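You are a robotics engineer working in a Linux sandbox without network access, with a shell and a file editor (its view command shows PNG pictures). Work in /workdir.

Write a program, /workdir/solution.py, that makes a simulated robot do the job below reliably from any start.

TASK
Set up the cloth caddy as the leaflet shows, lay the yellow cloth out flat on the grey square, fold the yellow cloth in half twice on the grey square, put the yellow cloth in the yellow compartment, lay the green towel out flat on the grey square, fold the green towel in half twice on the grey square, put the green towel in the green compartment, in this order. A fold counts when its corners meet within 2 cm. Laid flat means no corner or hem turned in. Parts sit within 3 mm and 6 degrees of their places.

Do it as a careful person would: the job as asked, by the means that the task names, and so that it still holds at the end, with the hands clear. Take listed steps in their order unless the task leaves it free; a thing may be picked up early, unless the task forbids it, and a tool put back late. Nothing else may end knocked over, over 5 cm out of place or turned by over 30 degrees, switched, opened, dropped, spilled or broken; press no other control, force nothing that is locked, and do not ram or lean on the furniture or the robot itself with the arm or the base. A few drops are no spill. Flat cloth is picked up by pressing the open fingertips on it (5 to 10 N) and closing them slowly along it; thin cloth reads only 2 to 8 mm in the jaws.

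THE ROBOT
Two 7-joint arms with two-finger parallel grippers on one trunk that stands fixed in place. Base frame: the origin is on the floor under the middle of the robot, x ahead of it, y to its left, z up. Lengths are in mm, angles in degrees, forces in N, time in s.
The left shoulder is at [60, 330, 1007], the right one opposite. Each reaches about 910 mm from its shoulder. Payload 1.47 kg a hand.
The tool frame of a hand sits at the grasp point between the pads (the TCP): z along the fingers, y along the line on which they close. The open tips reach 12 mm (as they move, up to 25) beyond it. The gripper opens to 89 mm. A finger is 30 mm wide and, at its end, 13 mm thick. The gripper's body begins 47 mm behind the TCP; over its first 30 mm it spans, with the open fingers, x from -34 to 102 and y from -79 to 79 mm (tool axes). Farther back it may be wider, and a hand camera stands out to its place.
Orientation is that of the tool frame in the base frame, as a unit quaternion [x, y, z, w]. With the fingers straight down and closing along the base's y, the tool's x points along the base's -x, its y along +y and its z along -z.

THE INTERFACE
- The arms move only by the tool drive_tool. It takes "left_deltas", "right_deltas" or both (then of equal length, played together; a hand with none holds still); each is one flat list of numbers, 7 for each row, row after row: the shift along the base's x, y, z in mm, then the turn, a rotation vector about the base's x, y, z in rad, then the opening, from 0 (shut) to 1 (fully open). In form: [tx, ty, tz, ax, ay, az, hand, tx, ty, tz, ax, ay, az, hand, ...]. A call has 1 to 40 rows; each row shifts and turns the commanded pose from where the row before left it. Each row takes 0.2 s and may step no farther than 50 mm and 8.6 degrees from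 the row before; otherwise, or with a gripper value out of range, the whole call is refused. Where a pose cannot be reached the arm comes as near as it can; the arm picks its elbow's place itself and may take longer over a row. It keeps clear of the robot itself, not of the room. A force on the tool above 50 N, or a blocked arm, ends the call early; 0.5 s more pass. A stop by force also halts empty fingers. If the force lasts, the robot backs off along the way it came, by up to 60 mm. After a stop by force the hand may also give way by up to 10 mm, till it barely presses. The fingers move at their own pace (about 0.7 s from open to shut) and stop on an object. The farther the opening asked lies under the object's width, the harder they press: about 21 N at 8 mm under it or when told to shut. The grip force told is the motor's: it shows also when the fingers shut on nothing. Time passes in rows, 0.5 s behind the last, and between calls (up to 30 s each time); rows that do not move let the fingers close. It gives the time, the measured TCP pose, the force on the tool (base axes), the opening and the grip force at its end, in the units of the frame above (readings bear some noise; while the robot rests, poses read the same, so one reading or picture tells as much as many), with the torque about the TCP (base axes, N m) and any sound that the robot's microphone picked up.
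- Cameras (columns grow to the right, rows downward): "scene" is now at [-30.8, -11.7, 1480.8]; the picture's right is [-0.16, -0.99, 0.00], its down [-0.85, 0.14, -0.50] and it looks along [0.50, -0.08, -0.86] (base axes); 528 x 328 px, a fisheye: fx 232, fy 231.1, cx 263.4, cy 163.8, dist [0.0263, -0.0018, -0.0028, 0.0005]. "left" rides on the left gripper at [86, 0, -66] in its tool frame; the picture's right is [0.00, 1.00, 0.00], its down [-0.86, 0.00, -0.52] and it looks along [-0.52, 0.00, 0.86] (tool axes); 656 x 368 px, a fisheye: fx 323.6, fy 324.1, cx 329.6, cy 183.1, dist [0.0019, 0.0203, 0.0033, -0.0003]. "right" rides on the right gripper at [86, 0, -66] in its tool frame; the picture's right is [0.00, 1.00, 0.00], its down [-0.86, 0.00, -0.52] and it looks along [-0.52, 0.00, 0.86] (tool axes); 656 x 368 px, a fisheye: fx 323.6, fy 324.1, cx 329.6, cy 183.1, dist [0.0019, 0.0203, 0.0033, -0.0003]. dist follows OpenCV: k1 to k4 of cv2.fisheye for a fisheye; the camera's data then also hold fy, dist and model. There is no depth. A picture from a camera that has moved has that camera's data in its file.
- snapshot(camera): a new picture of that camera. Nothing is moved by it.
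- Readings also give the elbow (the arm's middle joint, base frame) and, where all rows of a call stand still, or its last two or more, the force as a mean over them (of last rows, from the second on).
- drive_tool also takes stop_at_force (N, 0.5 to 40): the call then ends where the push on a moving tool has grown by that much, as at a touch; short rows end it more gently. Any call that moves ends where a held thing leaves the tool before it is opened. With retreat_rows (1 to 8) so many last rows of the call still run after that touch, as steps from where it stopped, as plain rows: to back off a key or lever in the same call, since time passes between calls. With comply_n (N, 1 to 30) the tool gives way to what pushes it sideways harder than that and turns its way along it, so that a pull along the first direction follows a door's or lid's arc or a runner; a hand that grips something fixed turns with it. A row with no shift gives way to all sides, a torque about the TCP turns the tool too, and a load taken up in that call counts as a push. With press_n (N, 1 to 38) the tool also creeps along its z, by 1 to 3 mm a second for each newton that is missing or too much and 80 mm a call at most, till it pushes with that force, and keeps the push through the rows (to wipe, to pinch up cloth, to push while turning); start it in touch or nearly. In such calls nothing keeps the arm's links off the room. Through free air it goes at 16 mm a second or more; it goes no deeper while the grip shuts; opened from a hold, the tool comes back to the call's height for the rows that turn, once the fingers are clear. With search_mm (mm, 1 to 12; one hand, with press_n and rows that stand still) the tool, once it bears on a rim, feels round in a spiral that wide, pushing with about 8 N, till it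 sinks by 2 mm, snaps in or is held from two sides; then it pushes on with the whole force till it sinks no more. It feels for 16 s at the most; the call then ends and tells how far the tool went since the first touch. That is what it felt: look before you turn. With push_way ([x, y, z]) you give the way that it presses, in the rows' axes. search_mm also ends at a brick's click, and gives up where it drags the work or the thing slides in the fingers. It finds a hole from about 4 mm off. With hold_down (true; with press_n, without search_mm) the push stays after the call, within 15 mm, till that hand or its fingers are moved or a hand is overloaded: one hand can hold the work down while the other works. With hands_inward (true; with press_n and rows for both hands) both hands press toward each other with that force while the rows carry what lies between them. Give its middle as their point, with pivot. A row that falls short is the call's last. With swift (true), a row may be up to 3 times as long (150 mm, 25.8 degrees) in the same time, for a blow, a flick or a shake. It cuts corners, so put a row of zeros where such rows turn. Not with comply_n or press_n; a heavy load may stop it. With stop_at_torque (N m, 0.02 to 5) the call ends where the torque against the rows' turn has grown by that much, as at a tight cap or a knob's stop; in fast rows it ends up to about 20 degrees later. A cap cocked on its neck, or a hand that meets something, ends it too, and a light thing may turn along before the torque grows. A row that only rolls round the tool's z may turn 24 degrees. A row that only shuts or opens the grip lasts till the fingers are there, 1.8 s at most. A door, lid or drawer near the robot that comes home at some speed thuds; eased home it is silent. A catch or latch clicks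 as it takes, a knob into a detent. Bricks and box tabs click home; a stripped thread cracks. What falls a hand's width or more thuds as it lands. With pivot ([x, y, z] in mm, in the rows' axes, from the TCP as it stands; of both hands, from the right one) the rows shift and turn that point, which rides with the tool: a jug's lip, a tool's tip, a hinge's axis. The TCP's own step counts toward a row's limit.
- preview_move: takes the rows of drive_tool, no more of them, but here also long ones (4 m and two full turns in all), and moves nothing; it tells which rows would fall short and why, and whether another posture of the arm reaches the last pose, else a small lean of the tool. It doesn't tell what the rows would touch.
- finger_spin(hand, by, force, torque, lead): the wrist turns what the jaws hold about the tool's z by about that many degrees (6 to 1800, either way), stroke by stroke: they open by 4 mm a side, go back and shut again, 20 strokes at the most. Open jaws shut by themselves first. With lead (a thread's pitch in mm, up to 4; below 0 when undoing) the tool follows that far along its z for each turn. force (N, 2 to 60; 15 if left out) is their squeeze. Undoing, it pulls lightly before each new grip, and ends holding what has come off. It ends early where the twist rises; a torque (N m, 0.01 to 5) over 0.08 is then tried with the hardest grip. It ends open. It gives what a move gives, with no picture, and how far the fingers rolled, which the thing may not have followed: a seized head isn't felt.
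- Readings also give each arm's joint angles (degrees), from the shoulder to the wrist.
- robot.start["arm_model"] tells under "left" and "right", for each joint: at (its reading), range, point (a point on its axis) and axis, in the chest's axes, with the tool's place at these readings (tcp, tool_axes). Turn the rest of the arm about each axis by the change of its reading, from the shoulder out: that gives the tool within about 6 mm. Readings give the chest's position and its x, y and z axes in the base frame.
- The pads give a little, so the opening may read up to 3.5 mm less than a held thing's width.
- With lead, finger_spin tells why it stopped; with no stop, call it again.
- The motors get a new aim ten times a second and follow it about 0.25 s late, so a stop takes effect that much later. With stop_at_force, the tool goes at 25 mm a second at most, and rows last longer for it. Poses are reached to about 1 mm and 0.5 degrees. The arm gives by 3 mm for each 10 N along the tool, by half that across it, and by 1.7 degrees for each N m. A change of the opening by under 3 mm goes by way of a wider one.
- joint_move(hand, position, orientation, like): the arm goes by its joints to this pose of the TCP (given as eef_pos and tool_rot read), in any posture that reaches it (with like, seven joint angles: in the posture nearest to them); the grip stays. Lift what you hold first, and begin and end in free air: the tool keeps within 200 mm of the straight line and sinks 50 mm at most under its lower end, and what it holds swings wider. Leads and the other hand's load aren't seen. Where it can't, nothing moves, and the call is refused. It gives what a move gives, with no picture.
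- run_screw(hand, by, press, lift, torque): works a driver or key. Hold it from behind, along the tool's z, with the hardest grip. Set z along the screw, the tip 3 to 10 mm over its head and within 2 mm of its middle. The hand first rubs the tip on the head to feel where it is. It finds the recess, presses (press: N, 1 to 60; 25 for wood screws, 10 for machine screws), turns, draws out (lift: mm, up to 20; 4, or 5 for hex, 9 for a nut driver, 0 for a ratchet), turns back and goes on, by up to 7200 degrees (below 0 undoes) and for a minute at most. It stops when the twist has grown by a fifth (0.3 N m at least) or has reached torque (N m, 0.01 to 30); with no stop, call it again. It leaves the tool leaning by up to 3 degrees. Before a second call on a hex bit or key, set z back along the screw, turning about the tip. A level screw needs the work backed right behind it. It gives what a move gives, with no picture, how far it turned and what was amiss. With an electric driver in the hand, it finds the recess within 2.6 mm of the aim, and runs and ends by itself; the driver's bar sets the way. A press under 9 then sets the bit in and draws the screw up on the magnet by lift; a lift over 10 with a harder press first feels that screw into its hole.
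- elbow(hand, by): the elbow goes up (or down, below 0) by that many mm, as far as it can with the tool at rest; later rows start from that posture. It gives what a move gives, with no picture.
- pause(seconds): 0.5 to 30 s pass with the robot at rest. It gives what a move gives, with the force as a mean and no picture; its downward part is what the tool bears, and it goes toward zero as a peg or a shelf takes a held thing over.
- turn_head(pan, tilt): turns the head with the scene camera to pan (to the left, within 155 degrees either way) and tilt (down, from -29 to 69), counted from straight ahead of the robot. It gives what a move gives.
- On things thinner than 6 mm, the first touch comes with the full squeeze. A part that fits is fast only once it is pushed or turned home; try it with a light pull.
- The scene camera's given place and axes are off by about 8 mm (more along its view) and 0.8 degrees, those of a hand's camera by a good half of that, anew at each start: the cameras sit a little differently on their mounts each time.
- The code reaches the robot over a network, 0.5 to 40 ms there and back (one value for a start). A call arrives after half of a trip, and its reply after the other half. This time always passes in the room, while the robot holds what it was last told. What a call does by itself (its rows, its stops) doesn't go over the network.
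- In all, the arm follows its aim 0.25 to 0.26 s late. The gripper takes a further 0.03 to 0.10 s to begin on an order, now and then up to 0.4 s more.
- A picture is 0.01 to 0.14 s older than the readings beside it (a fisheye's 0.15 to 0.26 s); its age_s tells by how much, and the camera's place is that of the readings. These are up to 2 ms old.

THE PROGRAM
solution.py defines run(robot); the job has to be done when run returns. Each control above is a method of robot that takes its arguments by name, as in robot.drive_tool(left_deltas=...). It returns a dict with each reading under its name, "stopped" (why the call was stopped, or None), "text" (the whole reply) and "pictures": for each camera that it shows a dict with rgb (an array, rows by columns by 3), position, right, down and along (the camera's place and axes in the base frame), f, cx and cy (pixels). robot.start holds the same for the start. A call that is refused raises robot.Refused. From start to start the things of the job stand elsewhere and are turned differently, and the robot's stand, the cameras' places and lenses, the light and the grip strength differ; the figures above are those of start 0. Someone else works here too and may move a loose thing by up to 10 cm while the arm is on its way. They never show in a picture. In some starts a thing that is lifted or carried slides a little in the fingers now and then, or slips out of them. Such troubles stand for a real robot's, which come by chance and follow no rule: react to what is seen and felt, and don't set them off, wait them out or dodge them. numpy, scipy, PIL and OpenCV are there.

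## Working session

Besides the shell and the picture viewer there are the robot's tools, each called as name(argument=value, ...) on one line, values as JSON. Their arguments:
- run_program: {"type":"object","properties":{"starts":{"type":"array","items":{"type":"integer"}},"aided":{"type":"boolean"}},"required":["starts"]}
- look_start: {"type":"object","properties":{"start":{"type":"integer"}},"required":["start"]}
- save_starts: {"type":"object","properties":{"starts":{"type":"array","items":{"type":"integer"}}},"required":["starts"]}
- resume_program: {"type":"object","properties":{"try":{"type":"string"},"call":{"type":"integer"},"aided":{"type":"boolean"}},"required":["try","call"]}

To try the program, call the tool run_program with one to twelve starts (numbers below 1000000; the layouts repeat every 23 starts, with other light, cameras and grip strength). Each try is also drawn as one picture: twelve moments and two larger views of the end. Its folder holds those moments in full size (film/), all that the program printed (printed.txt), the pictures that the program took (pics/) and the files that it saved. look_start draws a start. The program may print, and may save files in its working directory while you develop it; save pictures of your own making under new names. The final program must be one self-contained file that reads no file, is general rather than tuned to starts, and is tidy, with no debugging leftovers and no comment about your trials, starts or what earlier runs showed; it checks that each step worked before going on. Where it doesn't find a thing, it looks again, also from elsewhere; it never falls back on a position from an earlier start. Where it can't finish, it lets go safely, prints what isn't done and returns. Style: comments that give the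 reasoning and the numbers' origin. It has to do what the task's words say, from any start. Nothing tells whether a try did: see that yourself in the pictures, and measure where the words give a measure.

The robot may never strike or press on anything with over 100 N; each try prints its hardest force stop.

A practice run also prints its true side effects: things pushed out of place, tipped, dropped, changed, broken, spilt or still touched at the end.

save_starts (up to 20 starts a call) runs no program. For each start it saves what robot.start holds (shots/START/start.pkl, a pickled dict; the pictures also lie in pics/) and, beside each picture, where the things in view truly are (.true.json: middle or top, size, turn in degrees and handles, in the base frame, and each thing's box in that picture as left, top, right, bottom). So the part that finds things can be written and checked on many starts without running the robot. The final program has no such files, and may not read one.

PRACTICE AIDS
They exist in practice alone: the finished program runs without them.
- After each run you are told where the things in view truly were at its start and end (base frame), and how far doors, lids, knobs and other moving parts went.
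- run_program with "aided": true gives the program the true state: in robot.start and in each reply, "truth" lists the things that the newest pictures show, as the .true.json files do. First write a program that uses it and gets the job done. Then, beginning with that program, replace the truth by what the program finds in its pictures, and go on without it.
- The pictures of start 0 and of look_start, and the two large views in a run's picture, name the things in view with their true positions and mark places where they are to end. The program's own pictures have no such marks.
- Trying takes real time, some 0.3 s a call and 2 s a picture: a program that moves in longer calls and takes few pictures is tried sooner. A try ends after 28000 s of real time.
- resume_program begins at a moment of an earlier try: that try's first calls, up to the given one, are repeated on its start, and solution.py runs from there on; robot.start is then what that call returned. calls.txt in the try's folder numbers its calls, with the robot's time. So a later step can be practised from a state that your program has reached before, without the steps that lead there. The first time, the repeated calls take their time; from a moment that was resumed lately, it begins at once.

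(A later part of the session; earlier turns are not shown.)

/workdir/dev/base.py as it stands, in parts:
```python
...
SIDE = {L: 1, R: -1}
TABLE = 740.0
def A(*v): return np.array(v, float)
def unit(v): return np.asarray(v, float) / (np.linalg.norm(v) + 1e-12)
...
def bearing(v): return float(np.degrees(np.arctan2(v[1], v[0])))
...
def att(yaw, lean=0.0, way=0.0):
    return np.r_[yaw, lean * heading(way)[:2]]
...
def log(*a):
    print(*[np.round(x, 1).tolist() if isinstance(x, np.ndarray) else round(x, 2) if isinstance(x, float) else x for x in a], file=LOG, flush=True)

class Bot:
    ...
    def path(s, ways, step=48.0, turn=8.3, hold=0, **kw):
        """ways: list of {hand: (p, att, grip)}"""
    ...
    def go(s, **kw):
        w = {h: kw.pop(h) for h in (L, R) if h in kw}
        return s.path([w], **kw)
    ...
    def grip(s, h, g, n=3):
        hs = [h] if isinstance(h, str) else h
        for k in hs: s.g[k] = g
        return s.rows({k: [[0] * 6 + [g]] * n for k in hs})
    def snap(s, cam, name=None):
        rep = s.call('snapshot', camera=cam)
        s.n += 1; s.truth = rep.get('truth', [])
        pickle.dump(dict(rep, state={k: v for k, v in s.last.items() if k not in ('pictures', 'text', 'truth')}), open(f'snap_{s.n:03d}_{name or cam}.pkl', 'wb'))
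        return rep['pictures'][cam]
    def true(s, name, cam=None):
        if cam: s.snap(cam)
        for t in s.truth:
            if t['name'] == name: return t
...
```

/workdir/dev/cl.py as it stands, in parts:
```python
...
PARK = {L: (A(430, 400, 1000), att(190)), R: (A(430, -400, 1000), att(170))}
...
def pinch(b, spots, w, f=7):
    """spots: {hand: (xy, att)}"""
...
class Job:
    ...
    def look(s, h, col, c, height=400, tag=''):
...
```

```bash
cd /workdir; cat dev/cl.py dev/e6.py dev/mk.sh dev/m2.py; cat dev/kin.py
```

```text
OTHER = {L: R, R: L}
def azim(h, p): return bearing(np.asarray(p)[:2] - A(60, 330 * SIDE[h]))
def radius(h, p): return float(np.linalg.norm(np.asarray(p)[:2] - A(60, 330 * SIDE[h])))
def wrap(a): return (a + 180) % 360 - 180
def in_range(h, p, yaw):
    mid = 180 + azim(h, p)
    return mid + wrap(yaw - mid)
def yaw_ok(h, p, yaw, lim=160): return abs(wrap(yaw - 180 - azim(h, p))) < lim
def tip_pose(p, a, z): return A(p[0], p[1], z) - rot(a).apply(A(0, 0, 25))
def reach_lean(h, p, yaw):
    return att(yaw, np.clip((radius(h, p) - 700) * 0.3, 0, 40), azim(h, p))
PARK = {L: (A(430, 400, 1000), att(190)), R: (A(430, -400, 1000), att(170))}
PINCH = {'yellow': (30, 45), 'green': (36, 54)}
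def pinch(b, spots, w, f=7):
    """spots: {hand: (xy, att)}"""
    lift = {h: 15 * np.sin(np.radians(np.linalg.norm(a[1:]))) for h, (p, a) in spots.items()}
    b.path([{h: (tip_pose(p, a, TABLE + 80), a, w / 89) for h, (p, a) in spots.items()}, {h: (tip_pose(p, a, TABLE + lift[h] + 9),) for h, (p, a) in spots.items()}])
    for h, (p, a) in spots.items():
        b.move(h, tip_pose(p, a, TABLE + lift[h] - 8), stop_at_force=3)
        t0 = b.last['time']
        r = b.rows({h: [[0]*6+[g] for g in list(np.linspace(w - 6, 12, 6) / 89) + [0]]}, press_n=f, push_way=[0, 0, -1]); b.g[h] = 0
        log('  pinch', h, r[h+'_eef_pos'], a, 'open', r[h+'_opening'], 't', t0, r['time'])
    b.path([{h: (b.p[h] + A(0, 0, 35),) for h in spots}], step=18)
    log('  lifted', [b.last[h + '_opening'] for h in spots])
    return all(holds(b, h) for h in spots)
def holds(b, h): return b.last[h + '_opening'] > 1.0
def corner_spot(h, q, col):
    p = q['tip'] + PINCH[col][0] * q['inward']; yaw = bearing(q['inward']); flip = 0 if yaw_ok(h, p, yaw, 150) else 180
    return p, reach_lean(h, p, in_range(h, p, yaw + flip)), flip
class Job:
    def __init__(s, b, sq):
        s.b = b; s.sq = sq; s.k = 0; s.flip = {}
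    def look(s, h, col, c, height=400, tag=''):
        b = s.b
        far = max(0, radius(h, c) - 640)
        p, a = over(c[:2] - far * heading(azim(h, c))[:2], height, extra=np.degrees(np.arctan2(far, height)))
        b.move(h, p, a, 1.0, hold=1)
        v = View(b.snap(h, 'top')); G = Grid(c, 260); m = cloth_mask(v, G, col, c); o = outline(m, G); cs = find_corners(o)
        s.k += 1; draw(v, G, m, cs, f'top{s.k:02d}{tag}.png')
        cen = G.xy(np.argwhere(m).mean(0)[::-1])
        log('look', s.k, tag, 'call', b.calls, 't', b.last['time'], 'area', int(m.sum()), 'centre', cen, 'rect', np.array(cv2.minAreaRect(o.astype(np.float32))[1]))
        return dict(mask=m, outline=o, corners=cs, centre=cen, area=m.sum())
    def release(s, hands, away=None):
        b = s.b
        b.grip(hands, 0.45, 1)
        b.path([{h: (b.p[h] + A(0, 0, 70),) for h in hands}])
    def trail(s, h, yaw):
        b = s.b; k = SIDE[h]; x = 540; y0 = s.sq[1] + 65
        P = lambda y, z: A(x, y0 + k * y, TABLE + z)
        first = A(*(b.p[h][:2] * 0.6 + P(-190, 0)[:2] * 0.4), TABLE + 330)
        b.path([{h: (first, att(yaw, 20, azim(h, first))), OTHER[h]: PARK[OTHER[h]]}, {h: (P(-190, 385), att(yaw, 40, -k * 70))}], hold=2)
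        if not holds(b, h): return False
        b.path([{h: (P(-40, 215), att(yaw, 30, -k * 80))}, {h: (P(110, 80),)}, {h: (P(195, 50), att(yaw, 30, -k * 90))}], step=40)
        return holds(b, h)
    def spread(s, col, way, width):
        """way: +1 the hands end on the far side"""
        b = s.b; sq = s.sq
        def both(x, z, w, lean):
            out = {}
            for h in (L, R):
                k = SIDE[h]; p = A(x, sq[1] + k * w / 2, TABLE + z)
                yaw = bearing(A(-way, -k)) + s.flip[h]
                out[h] = (p, att(in_range(h, p, yaw)) + att(0, lean, 0) + att(0, 15, -90 * k))
            return out
        x0 = sq[0] - way * 165
        b.path([{h: (b.p[h] + A(0, 0, 120),) for h in (L, R)}, both(560, 330, width - 10, 10)])
        for h in (L, R): b.sync(h)
        b.path([both(560, 330, width + 100, 10)], stop_at_force=2)
        w = b.p[L][1] - b.p[R][1]; log('  stretched', float(width), float(w), b.last['left_ft_force'], b.last['right_ft_force'], b.last['left_opening'], b.last['right_opening'])
        w -= 6
        b.snap('scene', 'hang')
        b.path([both(x0, 320, w, 10 if way > 0 else 35)], hold=2)
        b.path([both(x0 + way * 130, 150, w, 15), both(x0 + way * 230, 60, w, 15), both(x0 + way * 275, 34, w, 15 if way > 0 else 0)], step=30)
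        b.snap('scene', 'laid')
        s.release([L, R])
    def flatten(s, col, c):
        b = s.b
        for attempt in range(3):
            st = s.look(L, col, c); c = st['centre']
            good = [q for q in st['corners'] if q['cost'] < 3.3 and radius(L, q['tip'] + 30 * q['inward']) < 730]
            if good:
                q = good[0]; p, a, s.flip[L] = corner_spot(L, q, col)
                ok = pinch(b, {L: (p, a)}, PINCH[col][1])
            else:
                o = st['outline']; inner = [p for p in o[::5] if radius(L, p) < 720]
                p = max(inner, key=lambda p: np.linalg.norm(p - c)); d = unit(c - p); p = p + 35 * d
                q = None; ok = pinch(b, {L: (p, reach_lean(L, p, 180 + wrap(2 * (bearing(d) - 180)) / 2))}, 60)
            if not ok: continue
            for yaw in (150, 240, 90):
                if not s.trail(L, yaw): break
                c = A(540, s.sq[1] + 100)
                if q is None: s.release([L]); break
                st = s.look(R, col, c, 360, 'trail')
                hold = b.p[L] + rot(b.a[L]).apply(A(0, 0, 20)); cand = []
                for e in st['corners']:
                    d = hold[:2] - e['tip']; dist = np.linalg.norm(d)
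                    off = np.degrees(np.arccos(max(unit(d) @ e['d1'], unit(d) @ e['d2'])))
                    log('   corner', e['tip'], 'cost', float(e['cost']), 'dist', float(dist), 'off', float(off))
                    if e['cost'] < 3.6 and 140 < dist < 290 and off < 25: cand.append((e['cost'] + off / 15, dist, e))
                if not cand: continue
                _, dist, e = min(cand, key=lambda t: t[0])
                p, a, s.flip[R] = corner_spot(R, e, col)
                if not pinch(b, {R: (p, a)}, PINCH[col][1]): continue
                s.spread(col, 1, dist - 20)
                b.go(left=PARK[L])
                return s.look(R, col, s.sq, 450, 'flat')
            if b.g[L] == 0: s.release([L])
            b.go(right=PARK[R])

def run(robot):
    b = Bot(robot); b.truth = robot.start['truth']
    k = [442, 531, 383, 457, 453, 440, 384, 438].index(int(robot.start['left_eef_pos'][0]))
    col = 'yellow' if k % 2 == 0 else 'green'; name = 'yellow cloth' if k % 2 == 0 else 'green towel'
    c = np.array(b.true(name)['centre']); sq = np.array(b.true('grey square')['top'])
    b.go(left=(A(500, 250, 1050), att(180)), right=PARK[R])
    Job(b, sq).flatten(col, c)
#!/bin/bash
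cat "$@" > /workdir/solution.py
import sys, cv2, numpy as np, glob
# m2.py cols scale files... ; hand pictures are turned upright
cols, sc = int(sys.argv[1]), float(sys.argv[2]); fs = sys.argv[3:]
ims=[]
for f in fs:
    im=cv2.imread(f)
    if '/pics/' in f and 'scene' not in f: im=im[::-1,::-1].copy()
    im=cv2.resize(im,None,fx=sc,fy=sc,interpolation=cv2.INTER_CUBIC if sc>1 else cv2.INTER_AREA)
    pp=f.split('/'); cv2.putText(im,pp[1].split('start')[-1]+':'+pp[-1][:-4],(4,14),0,0.45,(0,0,255),1)
    ims.append(im)
H=max(i.shape[0] for i in ims); W=max(i.shape[1] for i in ims)
rows=(len(ims)+cols-1)//cols
M=np.zeros((rows*H,cols*W,3),np.uint8)
for k,i in enumerate(ims): M[k//cols*H:k//cols*H+i.shape[0],k%cols*W:k%cols*W+i.shape[1]]=i
cv2.imwrite('/workdir/dev/m.png',M)
import numpy as np, pickle
from scipy.spatial.transform import Rotation as Rot
from scipy.optimize import least_squares
M = pickle.load(open('/workdir/shots/0/start.pkl','rb'))['arm_model']
def fk(h, q):
    m = M[h]; R = np.eye(3); t = np.zeros(3); pts=[]
    for p, a, q0, qi in zip(m['point'], m['axis'], m['at'], q):
        p = np.array(p); a = np.array(a)/np.linalg.norm(a)
        pts.append(R@p+t+[0,0,1007])
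        Ri = Rot.from_rotvec(a*np.radians(qi-q0)).as_matrix()
        t = R@(p-Ri@p)+t; R = R@Ri
    return R@np.array(m['tcp'])+t+[0,0,1007], R@np.array(m['tool_axes']).T, pts
def ori(yaw, lean=0, way=0):
    w = np.radians(way)
    return Rot.from_rotvec(np.radians(lean)*np.array([np.sin(w), -np.cos(w), 0]))*Rot.from_euler('z', yaw, degrees=True)*Rot.from_quat([0,1,0,0])
def ik(h, p, R, q0=None, w=0.02):
    rg = np.array(M[h]['range']); R = R.as_matrix()
    best=None
    for j7 in ([-120,0,120] if q0 is None else [q0[6]]):
        q = np.array([0,10,0,100,0,60,j7],float) if q0 is None else np.array(q0,float)
        def f(x):
            a, B, _ = fk(h, x)
            return np.r_[a-p, 200*Rot.from_matrix(B@R.T).as_rotvec(), w*x[2], w*0.3*x[4]]
        r = least_squares(f, q, bounds=(rg[:,0]+2, rg[:,1]-2))
        if best is None or r.cost<best.cost: best=r
    return np.round(best.x), round(float(np.linalg.norm(best.fun[:6])),1)
if __name__=='__main__':
    for h,p,o in [('left',(480,50,1000),(270,90,-90)),('left',(480,50,1200),(90,90,-90)),('left',(480,50,1200),(90,45,-90)),('left',(480,50,900),(270,90,-90)),
                  ('right',(480,-50,1000),(90,90,90)),('right',(480,-50,1200),(270,90,90)),('right',(480,-50,1200),(270,45,90)),
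                  ('left',(740,25,766),(180,0,0)),('left',(740,25,766),(180,30,0)),('left',(470,25,766),(180,30,180)),('left',(470,25,766),(180,50,180)),('right',(740,-85,766),(180,0,0)),
                  ('left',(790,350,766),(180,10,0)),('left',(890,350,766),(180,30,0)),('right',(780,-440,790),(180,0,0)),('right',(780,-440,790),(180,10,0)),('right',(730,-565,790),(180,0,0)),('right',(672,-680,790),(180,0,0)),('right',(724,-602,800),(180,0,0)),
                  ('right',(714,-250,780),(180,0,0)),('right',(400,-400,950),(180,0,0))]:
        print(h,p,o,*ik(h,np.array(p,float),ori(*o)))
```

```bash
cd /workdir; ls runs/010_start0 runs/010_start5; cat runs/010_start5/log.txt; python3 dev/m2.py 4 0.9 runs/010_start0/top*.png runs/010_start5/top*.png runs/010_start2/top*flat.png
```

```text
runs/010_start0:
calls.txt
film
film.png
log.txt
pics
printed.txt
snap_001_top.pkl
snap_002_top.pkl
snap_003_hang.pkl
snap_004_laid.pkl
snap_005_top.pkl
solution.py
top01.png
top02trail.png
top03flat.png

runs/010_start5:
calls.txt
film
film.png
log.txt
pics
printed.txt
snap_001_top.pkl
snap_002_top.pkl
snap_003_top.pkl
snap_004_hang.pkl
snap_005_laid.pkl
snap_006_top.pkl
solution.py
top01.png
top02.png
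top03trail.png
top04flat.png
look 1  call 3 t 6.9 area 24971 centre [791.5, 356.2] rect [221.0, 175.6]
  pinch left [723.7, 292.2, 768.2] [222.1, 0.0, -0.0] open 5.3 t 11.8 15.2
  lifted [5.3]
look 2  call 14 t 29.2 area 35447 centre [568.9, 136.5] rect [368.3, 145.5]
  pinch left [563.0, -5.5, 768.4] [94.4, 0.0, -0.0] open 5.5 t 34.5 38.5
  lifted [4.9]
look 3 trail call 22 t 50.1 area 33726 centre [499.7, 162.8] rect [192.9, 281.8]
   corner [600.4, 107.4] cost 1.69 dist 197.13 off 1.71
   corner [475.2, 16.5] cost 1.89 dist 285.96 off 16.37
   corner [416.4, 44.7] cost 2.65 dist 279.13 off 19.2
   corner [553.6, 288.8] cost 2.75 dist 14.95 off 1.3
   corner [517.8, 320.6] cost 5.13 dist 33.84 off 13.65
  pinch right [569.8, 126.9, 768.4] [152.2, 0.0, 0.0] open 4.2 t 53.8 57.7
  lifted [4.2]
  stretched 177.13 212.7 [0.6, -1.0, 0.2] [0.7, 1.6, -0.3] 4.9 4.7
look 4 flat call 37 t 75.4 area 62920 centre [624.4, 38.7] rect [249.6, 282.8]
```

View /workdir/dev/m.png

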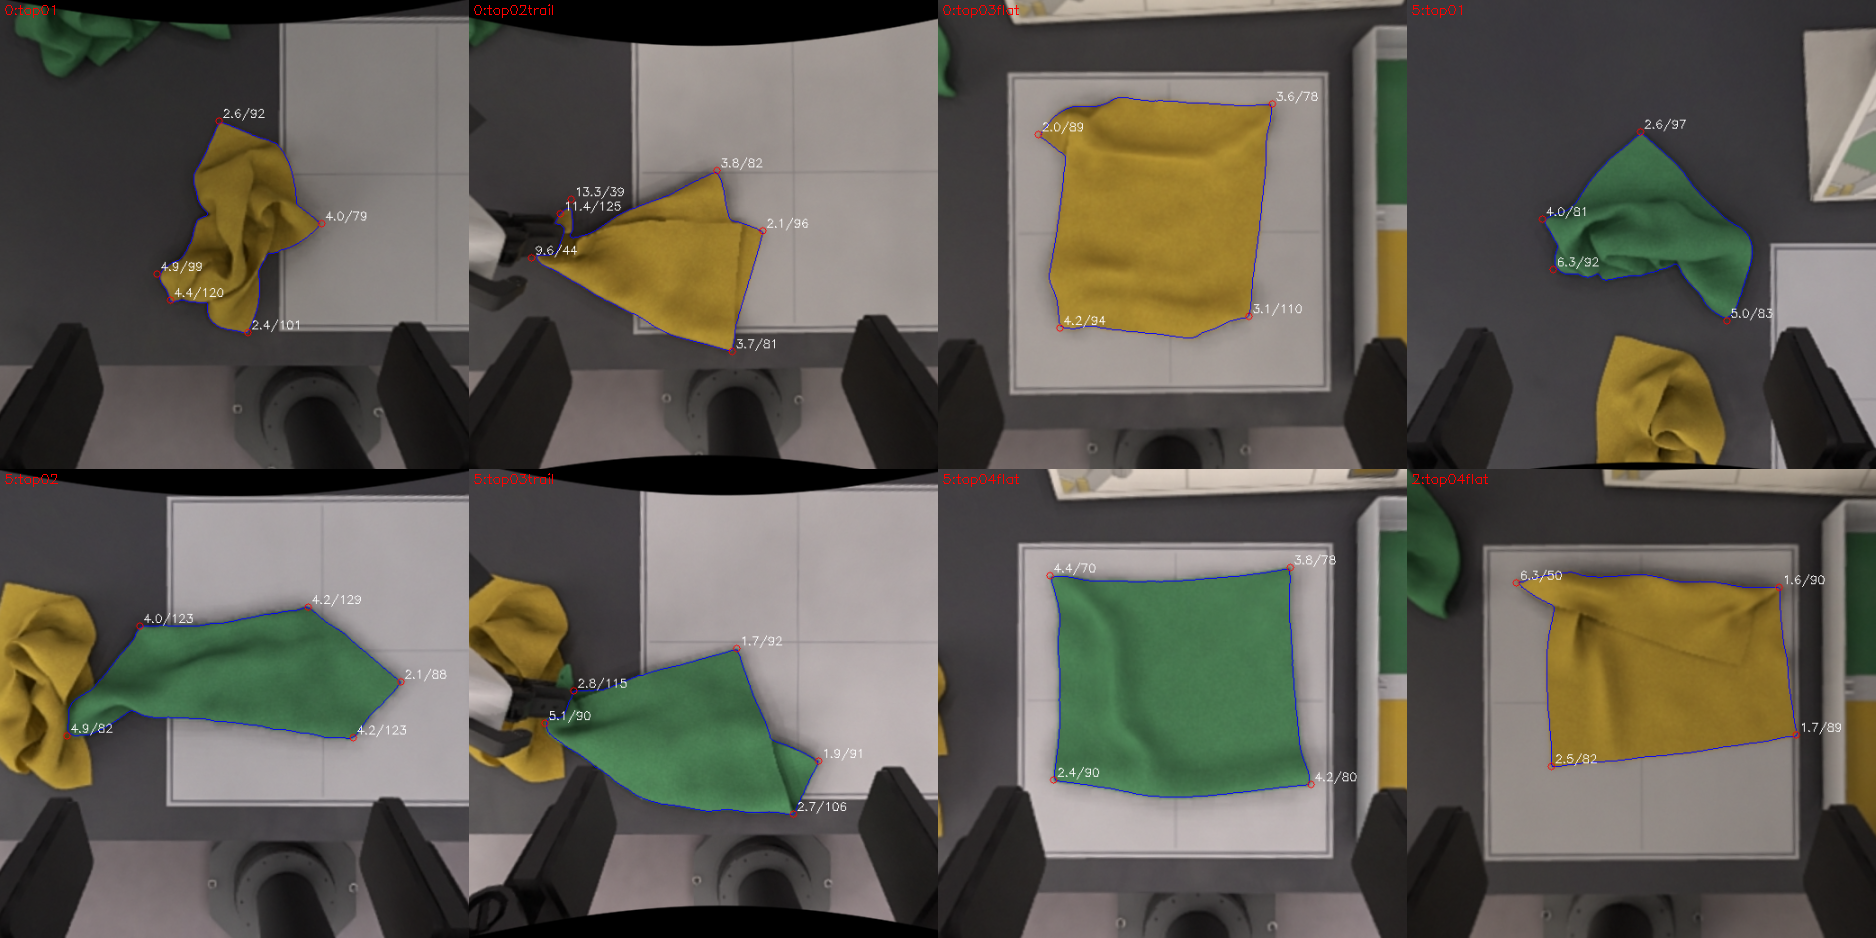

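```bash
cd /workdir; cat > dev/e7.py <<'E'

def quad(o):
    """corners: far-left, far-right, near-right, near-left"""
    a = np.radians((cv2.minAreaRect(o.astype(np.float32))[2] + 45) % 90 - 45)
    return np.array([o[np.argmax(o @ A(np.cos(a + t), np.sin(a + t)))] for t in np.radians([45, -45, -135, 135])])
def across(o, p, d):
    """ends of the chord through p along d"""
    n = A(-d[1], d[0]); near = o[np.abs((o - p) @ n) < 1.5]; t = (near - p) @ d
    return p + d * t.min(), p + d * t.max()
def run(robot):
    b = Bot(robot); b.truth = robot.start['truth']
    sq = np.array(b.true('grey square')['top']); col = 'green'
    J = Job(b, sq)
    st = J.look(R, col, sq, 400, 'flat'); q = quad(st['outline']); log(q)
    mid = {L: (q[0] + q[3]) / 2, R: (q[1] + q[2]) / 2}; d = unit(mid[L] - mid[R])
    mid[R], mid[L] = across(st['outline'], (mid[L] + mid[R]) / 2, d)
    half = (np.linalg.norm(q[0] - q[3]) + np.linalg.norm(q[1] - q[2])) / 4
    spots = {h: (mid[h] - SIDE[h] * d * 20, att(bearing(d) + (180 if h == L else 0))) for h in (L, R)}
    b.go(right=(A(600, sq[1] - 150, 900), att(90)))
    ok = pinch(b, spots, 50)
    w = np.linalg.norm(b.p[L] - b.p[R])
    def both(x, z, w, lean=0): return {h: (A(x, sq[1] + SIDE[h] * w / 2, TABLE + z), att(270 if h == L else 90, lean, 180)) for h in (L, R)}
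    b.path([both(sq[0], half + 50, w)], step=30)
    b.path([both(sq[0], half + 50, w + 60)], stop_at_force=1.5)
    w2 = b.p[L][1] - b.p[R][1] - 5; log('w', float(w), float(w2)); w = w2
    b.path([both(470, half + 40, w, 20)], hold=2)
    b.snap('scene')
    b.path([both(500, half + 10, w, 20), both(560, half - 5, w, 20)], step=25)
    b.snap('scene')
    b.path([both(620, 60, w, 30), both(665, 36, w, 35)], step=25)
    b.snap('scene')
    b.grip([L, R], 0.3, 2)
    b.path([both(700, 90, w, 35)])
    b.go(left=PARK[L], right=(A(600, sq[1] - 100, 1000), att(150)))
    st = J.look(R, col, sq, 300, 'fold1'); q = quad(st['outline']); log(q)
    c = q.mean(0); d = unit(q[0] + q[3] - q[1] - q[2]); half = np.linalg.norm(q[0] + q[3] - q[1] - q[2]) / 4
    c = np.mean(across(st['outline'], c, A(d[1], -d[0])), 0)
    ok = pinch(b, {R: (c, att(bearing(d) + 90))}, 60, 9)
    P = lambda y, z, lean=0: {R: (A(c[0], sq[1] + y, TABLE + z), att(180, lean, 90))}
    b.path([P(0, half + 50), P(120, half + 40, 20)], step=30, hold=2)
    b.snap('scene')
    b.path([P(90, half + 10, 20), P(30, half - 5, 20), P(-30, 60, 30), P(-70, 36, 35)], step=25)
    b.snap('scene')
    b.grip(R, 0.35, 2)
    b.path([P(-105, 90, 35)])
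    st = J.look(R, col, sq, 250, 'fold2'); q = quad(st['outline']); log(q)
E
dev/mk.sh dev/base.py dev/vis.py dev/cl.py dev/e7.py; tail -3 runs/010_start5/calls.txt
```

```text
35 73.3 s drive_tool
36 75.4 s drive_tool
37 75.5 s snapshot
```

resume_program(try="010_start5", call=37, aided=true)

```text
start 5: the program ran to its end; ended at 130 s after 34 calls; force stops 0; side effects: none; picture: runs/011_start5/film.png
truly, at the start (base frame, mm): divider middle [776.0, -426.0, 770.0], turned -3.0 degrees; yellow marker peg middle [614.0, -488.0, 751.0], turned -170.0 degrees; green marker peg middle [729.0, -565.0, 761.0], turned 67.0 degrees; yellow cloth middle [552.0, 352.0, 759.0]; grey square top [605.0, 45.0, 740.0], turned -90.0 degrees; yellow compartment top [526.0, -250.0, 744.0], turned -90.0 degrees; green towel middle [785.0, 368.0, 760.0]; green compartment top [714.0, -250.0, 744.0], turned -90.0 degrees; marker holder middle [575.0, -426.0, 749.0], turned -75.0 degrees
truly, at the end (base frame, mm): divider middle [776.0, -426.0, 770.0], turned -3.0 degrees; yellow marker peg middle [614.0, -488.0, 751.0], turned -170.0 degrees; green marker peg middle [729.0, -565.0, 761.0], turned 67.0 degrees; yellow cloth middle [558.0, 359.0, 758.0]; grey square top [605.0, 45.0, 740.0], turned -90.0 degrees; yellow compartment top [526.0, -250.0, 744.0], turned -90.0 degrees; green towel middle [618.0, 36.0, 760.0]; green compartment top [714.0, -250.0, 744.0], turned -90.0 degrees; cloth caddy middle [620.0, -263.0, 762.0], turned -90.0 degrees; leaflet middle [930.0, -32.0, 873.0], turned -88.0 degrees
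```

```bash
cd /workdir; ls runs | tail -2; cat runs/011*/log.txt; ls runs/011*/pics
```

```text
010_start7
011_start5
look 1 flat call 2 t 77.3 area 35130 centre [696.8, -8.0] rect [248.2, 277.4]
[[777.4, 130.2], [784.0, -166.9], [571.4, -19.9], [733.2, 149.0]]
  pinch left [752.6, 130.9, 771.6] [251.6, 0.0, 0.0] open 3.1 t 84.7 88.4
  pinch right [685.3, -68.7, 772.3] [71.6, 0.0, 0.0] open 9.1 t 89.6 93.1
  lifted [3.0, 8.7]
w 211.12 254.0
SHORT left [665.0, 172.0, 776.0] [270.0, -35.0, 0.0] [620.1, 172.3, 800.2] 5.55 [11.7, 62.8, 2.6, 47.1, 4.6, 98.9, 103.6]
SHORT right [665.0, -82.0, 776.0] [90.0, -35.0, 0.0] [611.4, -81.0, 802.2] 6.68 [-150.7, -78.2, 132.2, 24.6, 52.6, 112.7, 101.9]
SHORT left [700.0, 172.0, 830.0] [270.0, -35.0, 0.0] [630.0, 173.4, 804.3] 4.41 [11.7, 74.5, 3.2, 25.2, 4.0, 110.2, 103.8]
SHORT right [700.0, -82.0, 830.0] [90.0, -35.0, 0.0] [610.8, -81.1, 802.5] 6.42 [-149.9, -77.6, 131.6, 26.5, 52.9, 112.5, 101.2]
look 2 fold1 call 22 t 110.3 area 31014 centre [586.7, 6.3] rect [363.2, 139.5]
[[630.1, 181.8], [637.7, -110.6], [507.7, -163.3], [607.4, 196.1]]
  pinch right [589.8, 29.0, 776.8] [172.0, 0.0, 0.0] open 10.2 t 113.7 117.1
  lifted [8.7]
look 3 fold2 call 34 t 129.9 area 22938 centre [626.4, 40.7] rect [179.8, 187.8]
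[[690.5, 136.3], [664.1, -27.8], [562.9, -46.4], [572.0, 128.0]]
050_right.json
050_right.png
052_right.json
052_right.png
066_scene.json
066_scene.png
068_scene.json
068_scene.png
070_scene.json
070_scene.png
076_right.json
076_right.png
083_scene.json
083_scene.png
085_scene.json
085_scene.png
089_right.json
089_right.png
```

```bash
cd /workdir; python3 dev/m2.py 4 0.9 runs/011_start5/top*.png runs/011_start5/pics/0{66,68,70,83,85}_scene.png
```

```text
(no output)
```

View /workdir/dev/m.png

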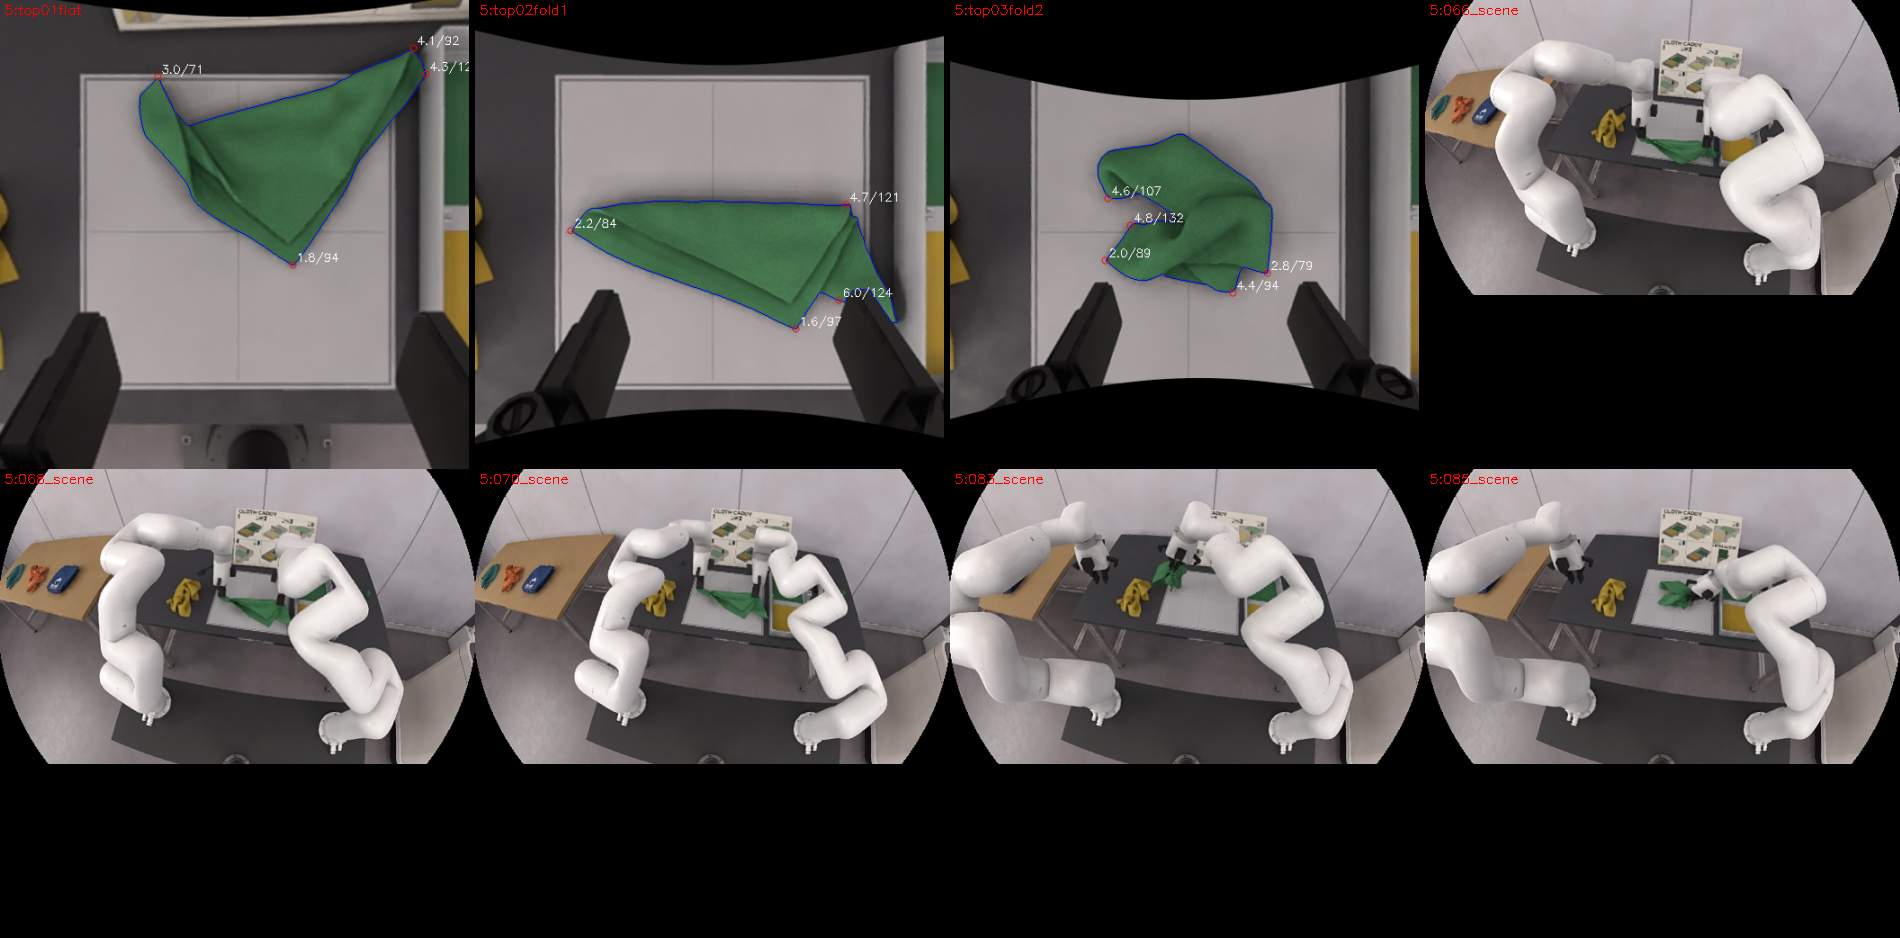

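```bash
cd /workdir; for k in 0 1 2 3 4 5 6 7; do echo == $k; grep -v corner runs/010_start$k/log.txt | cut -c1-130; done; python3 dev/m2.py 5 0.75 runs/010_start{1,2,3,4,6,7}/top*trail.png runs/010_start{1,3,4,6,7}/top*flat.png
```

```text
== 0
look 1  call 3 t 6.5 area 21794 centre [547.4, 214.7] rect [149.5, 211.2]
  pinch left [457.4, 217.2, 766.8] [28.6, 0.0, -0.0] open 10.0 t 12.8 15.0
  lifted [10.0]
look 2 trail call 11 t 27.6 area 27243 centre [508.8, 134.2] rect [239.0, 183.3]
  pinch right [527.8, 57.2, 768.0] [116.8, 0.0, 0.0] open 4.2 t 31.9 39.6
  lifted [2.3]
  stretched 196.43 227.0 [0.2, -1.2, 1.0] [0.3, 1.9, 0.4] 9.2 2.3
look 3 flat call 26 t 59.0 area 57364 centre [627.2, 11.0] rect [254.4, 263.4]
== 1
look 1  call 3 t 6.7 area 28203 centre [791.7, 202.8] rect [227.6, 191.7]
  pinch left [747.2, 105.3, 769.5] [27.7, 6.5, -2.1] open 9.3 t 12.9 17.2
SHORT left [746.2, 104.8, 804.4] [27.7, 6.6, -1.9] [745.1, 105.6, 798.5] 0.34 [0.8, 62.1, 33.3, 58.4, -33.6, 60.5, -120.3]
  lifted [8.2]
look 2 trail call 11 t 29.5 area 33425 centre [489.4, 40.5] rect [272.1, 187.1]
look 3 trail call 15 t 39.9 area 43482 centre [534.0, -30.1] rect [375.3, 171.8]
look 4 trail call 19 t 52.0 area 50273 centre [565.6, 25.2] rect [286.7, 227.7]
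  pinch right [472.1, -52.5, 770.7] [192.3, 0.0, 0.0] open 7.0 t 55.1 63.2
  lifted [6.7]
  stretched 211.02 270.5 [-0.4, -1.5, -0.1] [-0.4, 1.5, 0.0] 6.2 5.8
SHORT right [715.0, -237.2, 774.0] [315.0, 15.0, 15.0] [718.0, -237.4, 781.6] 0.83 [-3.9, 41.9, 11.0, 95.7, 15.9, 27.5, -145.1]
SHORT right [718.0, -237.4, 851.6] [315.2, 15.2, 15.8] [713.4, -238.8, 844.2] 0.78 [-3.7, 34.4, 10.4, 96.7, 14.5, 33.7, -141.7]
look 5 flat call 34 t 86.5 area 35641 centre [696.6, -107.9] rect [254.1, 257.2]
== 2
look 1  call 3 t 6.6 area 31828 centre [543.3, 218.8] rect [161.8, 270.0]
  pinch left [463.8, 166.7, 767.0] [66.1, 0.0, -0.0] open 0.3 t 12.0 20.1
  lifted [0.0]
look 2  call 9 t 24.7 area 31883 centre [550.2, 218.8] rect [267.9, 166.8]
  pinch left [428.6, 258.3, 765.9] [151.5, 0.0, -0.0] open 3.0 t 27.9 36.4
  lifted [3.0]
look 3 trail call 17 t 47.9 area 28154 centre [593.9, 40.9] rect [174.6, 268.3]
  pinch right [664.1, -4.2, 766.9] [154.9, 0.0, 0.0] open 4.9 t 52.0 59.5
SHORT right [663.0, -5.1, 801.0] [155.0, -0.3, 0.1] [662.9, -5.8, 795.0] 0.16 [28.2, 54.8, 0.0, 63.0, 0.3, 62.2, 53.0]
  lifted [2.3]
  stretched 239.6 254.5 [0.5, -1.5, 0.3] [-0.6, 2.2, -0.2] 3.0 2.3
look 4 flat call 32 t 80.0 area 52088 centre [645.6, -77.3] rect [215.3, 286.6]
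== 3
look 1  call 3 t 6.7 area 26634 centre [785.0, 254.3] rect [227.6, 186.6]
  pinch left [738.1, 158.2, 767.3] [26.1, 0.0, -0.0] open 7.0 t 13.3 16.2
  lifted [7.0]
look 2 trail call 11 t 29.1 area 24505 centre [499.4, 97.6] rect [124.3, 256.3]
  pinch right [511.3, 10.7, 774.8] [110.1, 0.0, 0.0] open 8.1 t 33.3 36.0
  lifted [7.8]
  stretched 201.76 225.4 [0.7, -2.0, 0.0] [0.8, 1.0, -0.6] 5.8 7.8
look 3 flat call 26 t 53.9 area 34911 centre [669.5, -94.8] rect [367.8, 179.7]
== 4
look 1  call 3 t 6.5 area 30060 centre [563.7, 287.9] rect [260.2, 156.5]
  pinch left [646.1, 346.3, 766.2] [246.6, 0.0, 0.0] open 2.4 t 11.5 19.0
  lifted [2.4]
look 2 trail call 11 t 31.6 area 28127 centre [534.4, 49.9] rect [159.9, 260.6]
  pinch right [476.7, -3.7, 768.8] [208.9, 0.0, 0.0] open 5.0 t 35.7 43.8
  lifted [2.9]
  stretched 214.3 218.8 [-0.5, -0.3, -0.5] [0.7, 0.6, -0.6] 2.2 2.9
look 3 flat call 26 t 65.0 area 40158 centre [638.9, -49.9] rect [229.5, 246.4]
== 5
look 1  call 3 t 6.9 area 24971 centre [791.5, 356.2] rect [221.0, 175.6]
  pinch left [723.7, 292.2, 768.2] [222.1, 0.0, -0.0] open 5.3 t 11.8 15.2
  lifted [5.3]
look 2  call 14 t 29.2 area 35447 centre [568.9, 136.5] rect [368.3, 145.5]
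  pinch left [563.0, -5.5, 768.4] [94.4, 0.0, -0.0] open 5.5 t 34.5 38.5
  lifted [4.9]
look 3 trail call 22 t 50.1 area 33726 centre [499.7, 162.8] rect [192.9, 281.8]
  pinch right [569.8, 126.9, 768.4] [152.2, 0.0, 0.0] open 4.2 t 53.8 57.7
  lifted [4.2]
  stretched 177.13 212.7 [0.6, -1.0, 0.2] [0.7, 1.6, -0.3] 4.9 4.7
look 4 flat call 37 t 75.4 area 62920 centre [624.4, 38.7] rect [249.6, 282.8]
== 6
look 1  call 3 t 6.5 area 28581 centre [554.8, 144.5] rect [172.3, 235.2]
  pinch left [455.4, 164.0, 767.2] [30.5, 0.0, -0.0] open 3.7 t 12.7 20.0
  lifted [3.8]
look 2 trail call 11 t 33.0 area 18417 centre [530.0, 53.7] rect [111.0, 243.7]
  pinch right [561.7, -18.6, 768.6] [151.1, 0.0, 0.0] open 1.7 t 36.4 44.5
  lifted [0.2]
look 3 trail call 19 t 57.0 area 27908 centre [523.4, 20.1] rect [187.7, 216.0]
look 4 trail call 23 t 69.1 area 17990 centre [538.3, 54.8] rect [223.9, 131.9]
  pinch right [483.7, -6.1, 767.5] [198.9, 0.0, 0.0] open 4.0 t 72.4 80.7
  lifted [2.1]
SHORT left [560.0, -29.3, 1070.0] [225.0, 10.0, -15.0] [560.7, -26.8, 1063.1] 0.14 [16.4, 14.3, 19.4, 89.8, 2.2, 59.9, 78.5]
  stretched 161.38 221.5 [-0.2, -0.6, 0.4] [0.4, -0.1, -0.4] 0.0 2.1
look 5 flat call 38 t 103.5 area 24555 centre [562.7, -189.6] rect [277.5, 142.7]
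== 7
look 1  call 3 t 6.9 area 29689 centre [790.8, 271.0] rect [229.1, 192.0]
  pinch left [727.9, 192.4, 767.9] [230.0, 0.0, -0.0] open 5.3 t 11.0 13.5
  lifted [5.3]
look 2  call 14 t 27.1 area 33090 centre [560.7, 66.5] rect [306.5, 176.3]
  pinch left [627.3, -18.0, 776.2] [197.1, 0.0, -0.0] open 4.0 t 30.4 34.4
  lifted [3.9]
look 3 trail call 22 t 45.0 area 28959 centre [527.6, 107.1] rect [150.8, 280.3]
  pinch right [594.8, 37.5, 770.8] [138.4, 0.0, 0.0] open 14.4 t 49.5 53.1
  lifted [13.3]
  stretched 181.19 184.2 [-0.5, -2.3, 0.7] [-0.4, 1.0, -0.2] 3.9 12.8
look 4 flat call 37 t 71.1 area 32210 centre [660.9, -50.4] rect [178.0, 240.1]
```

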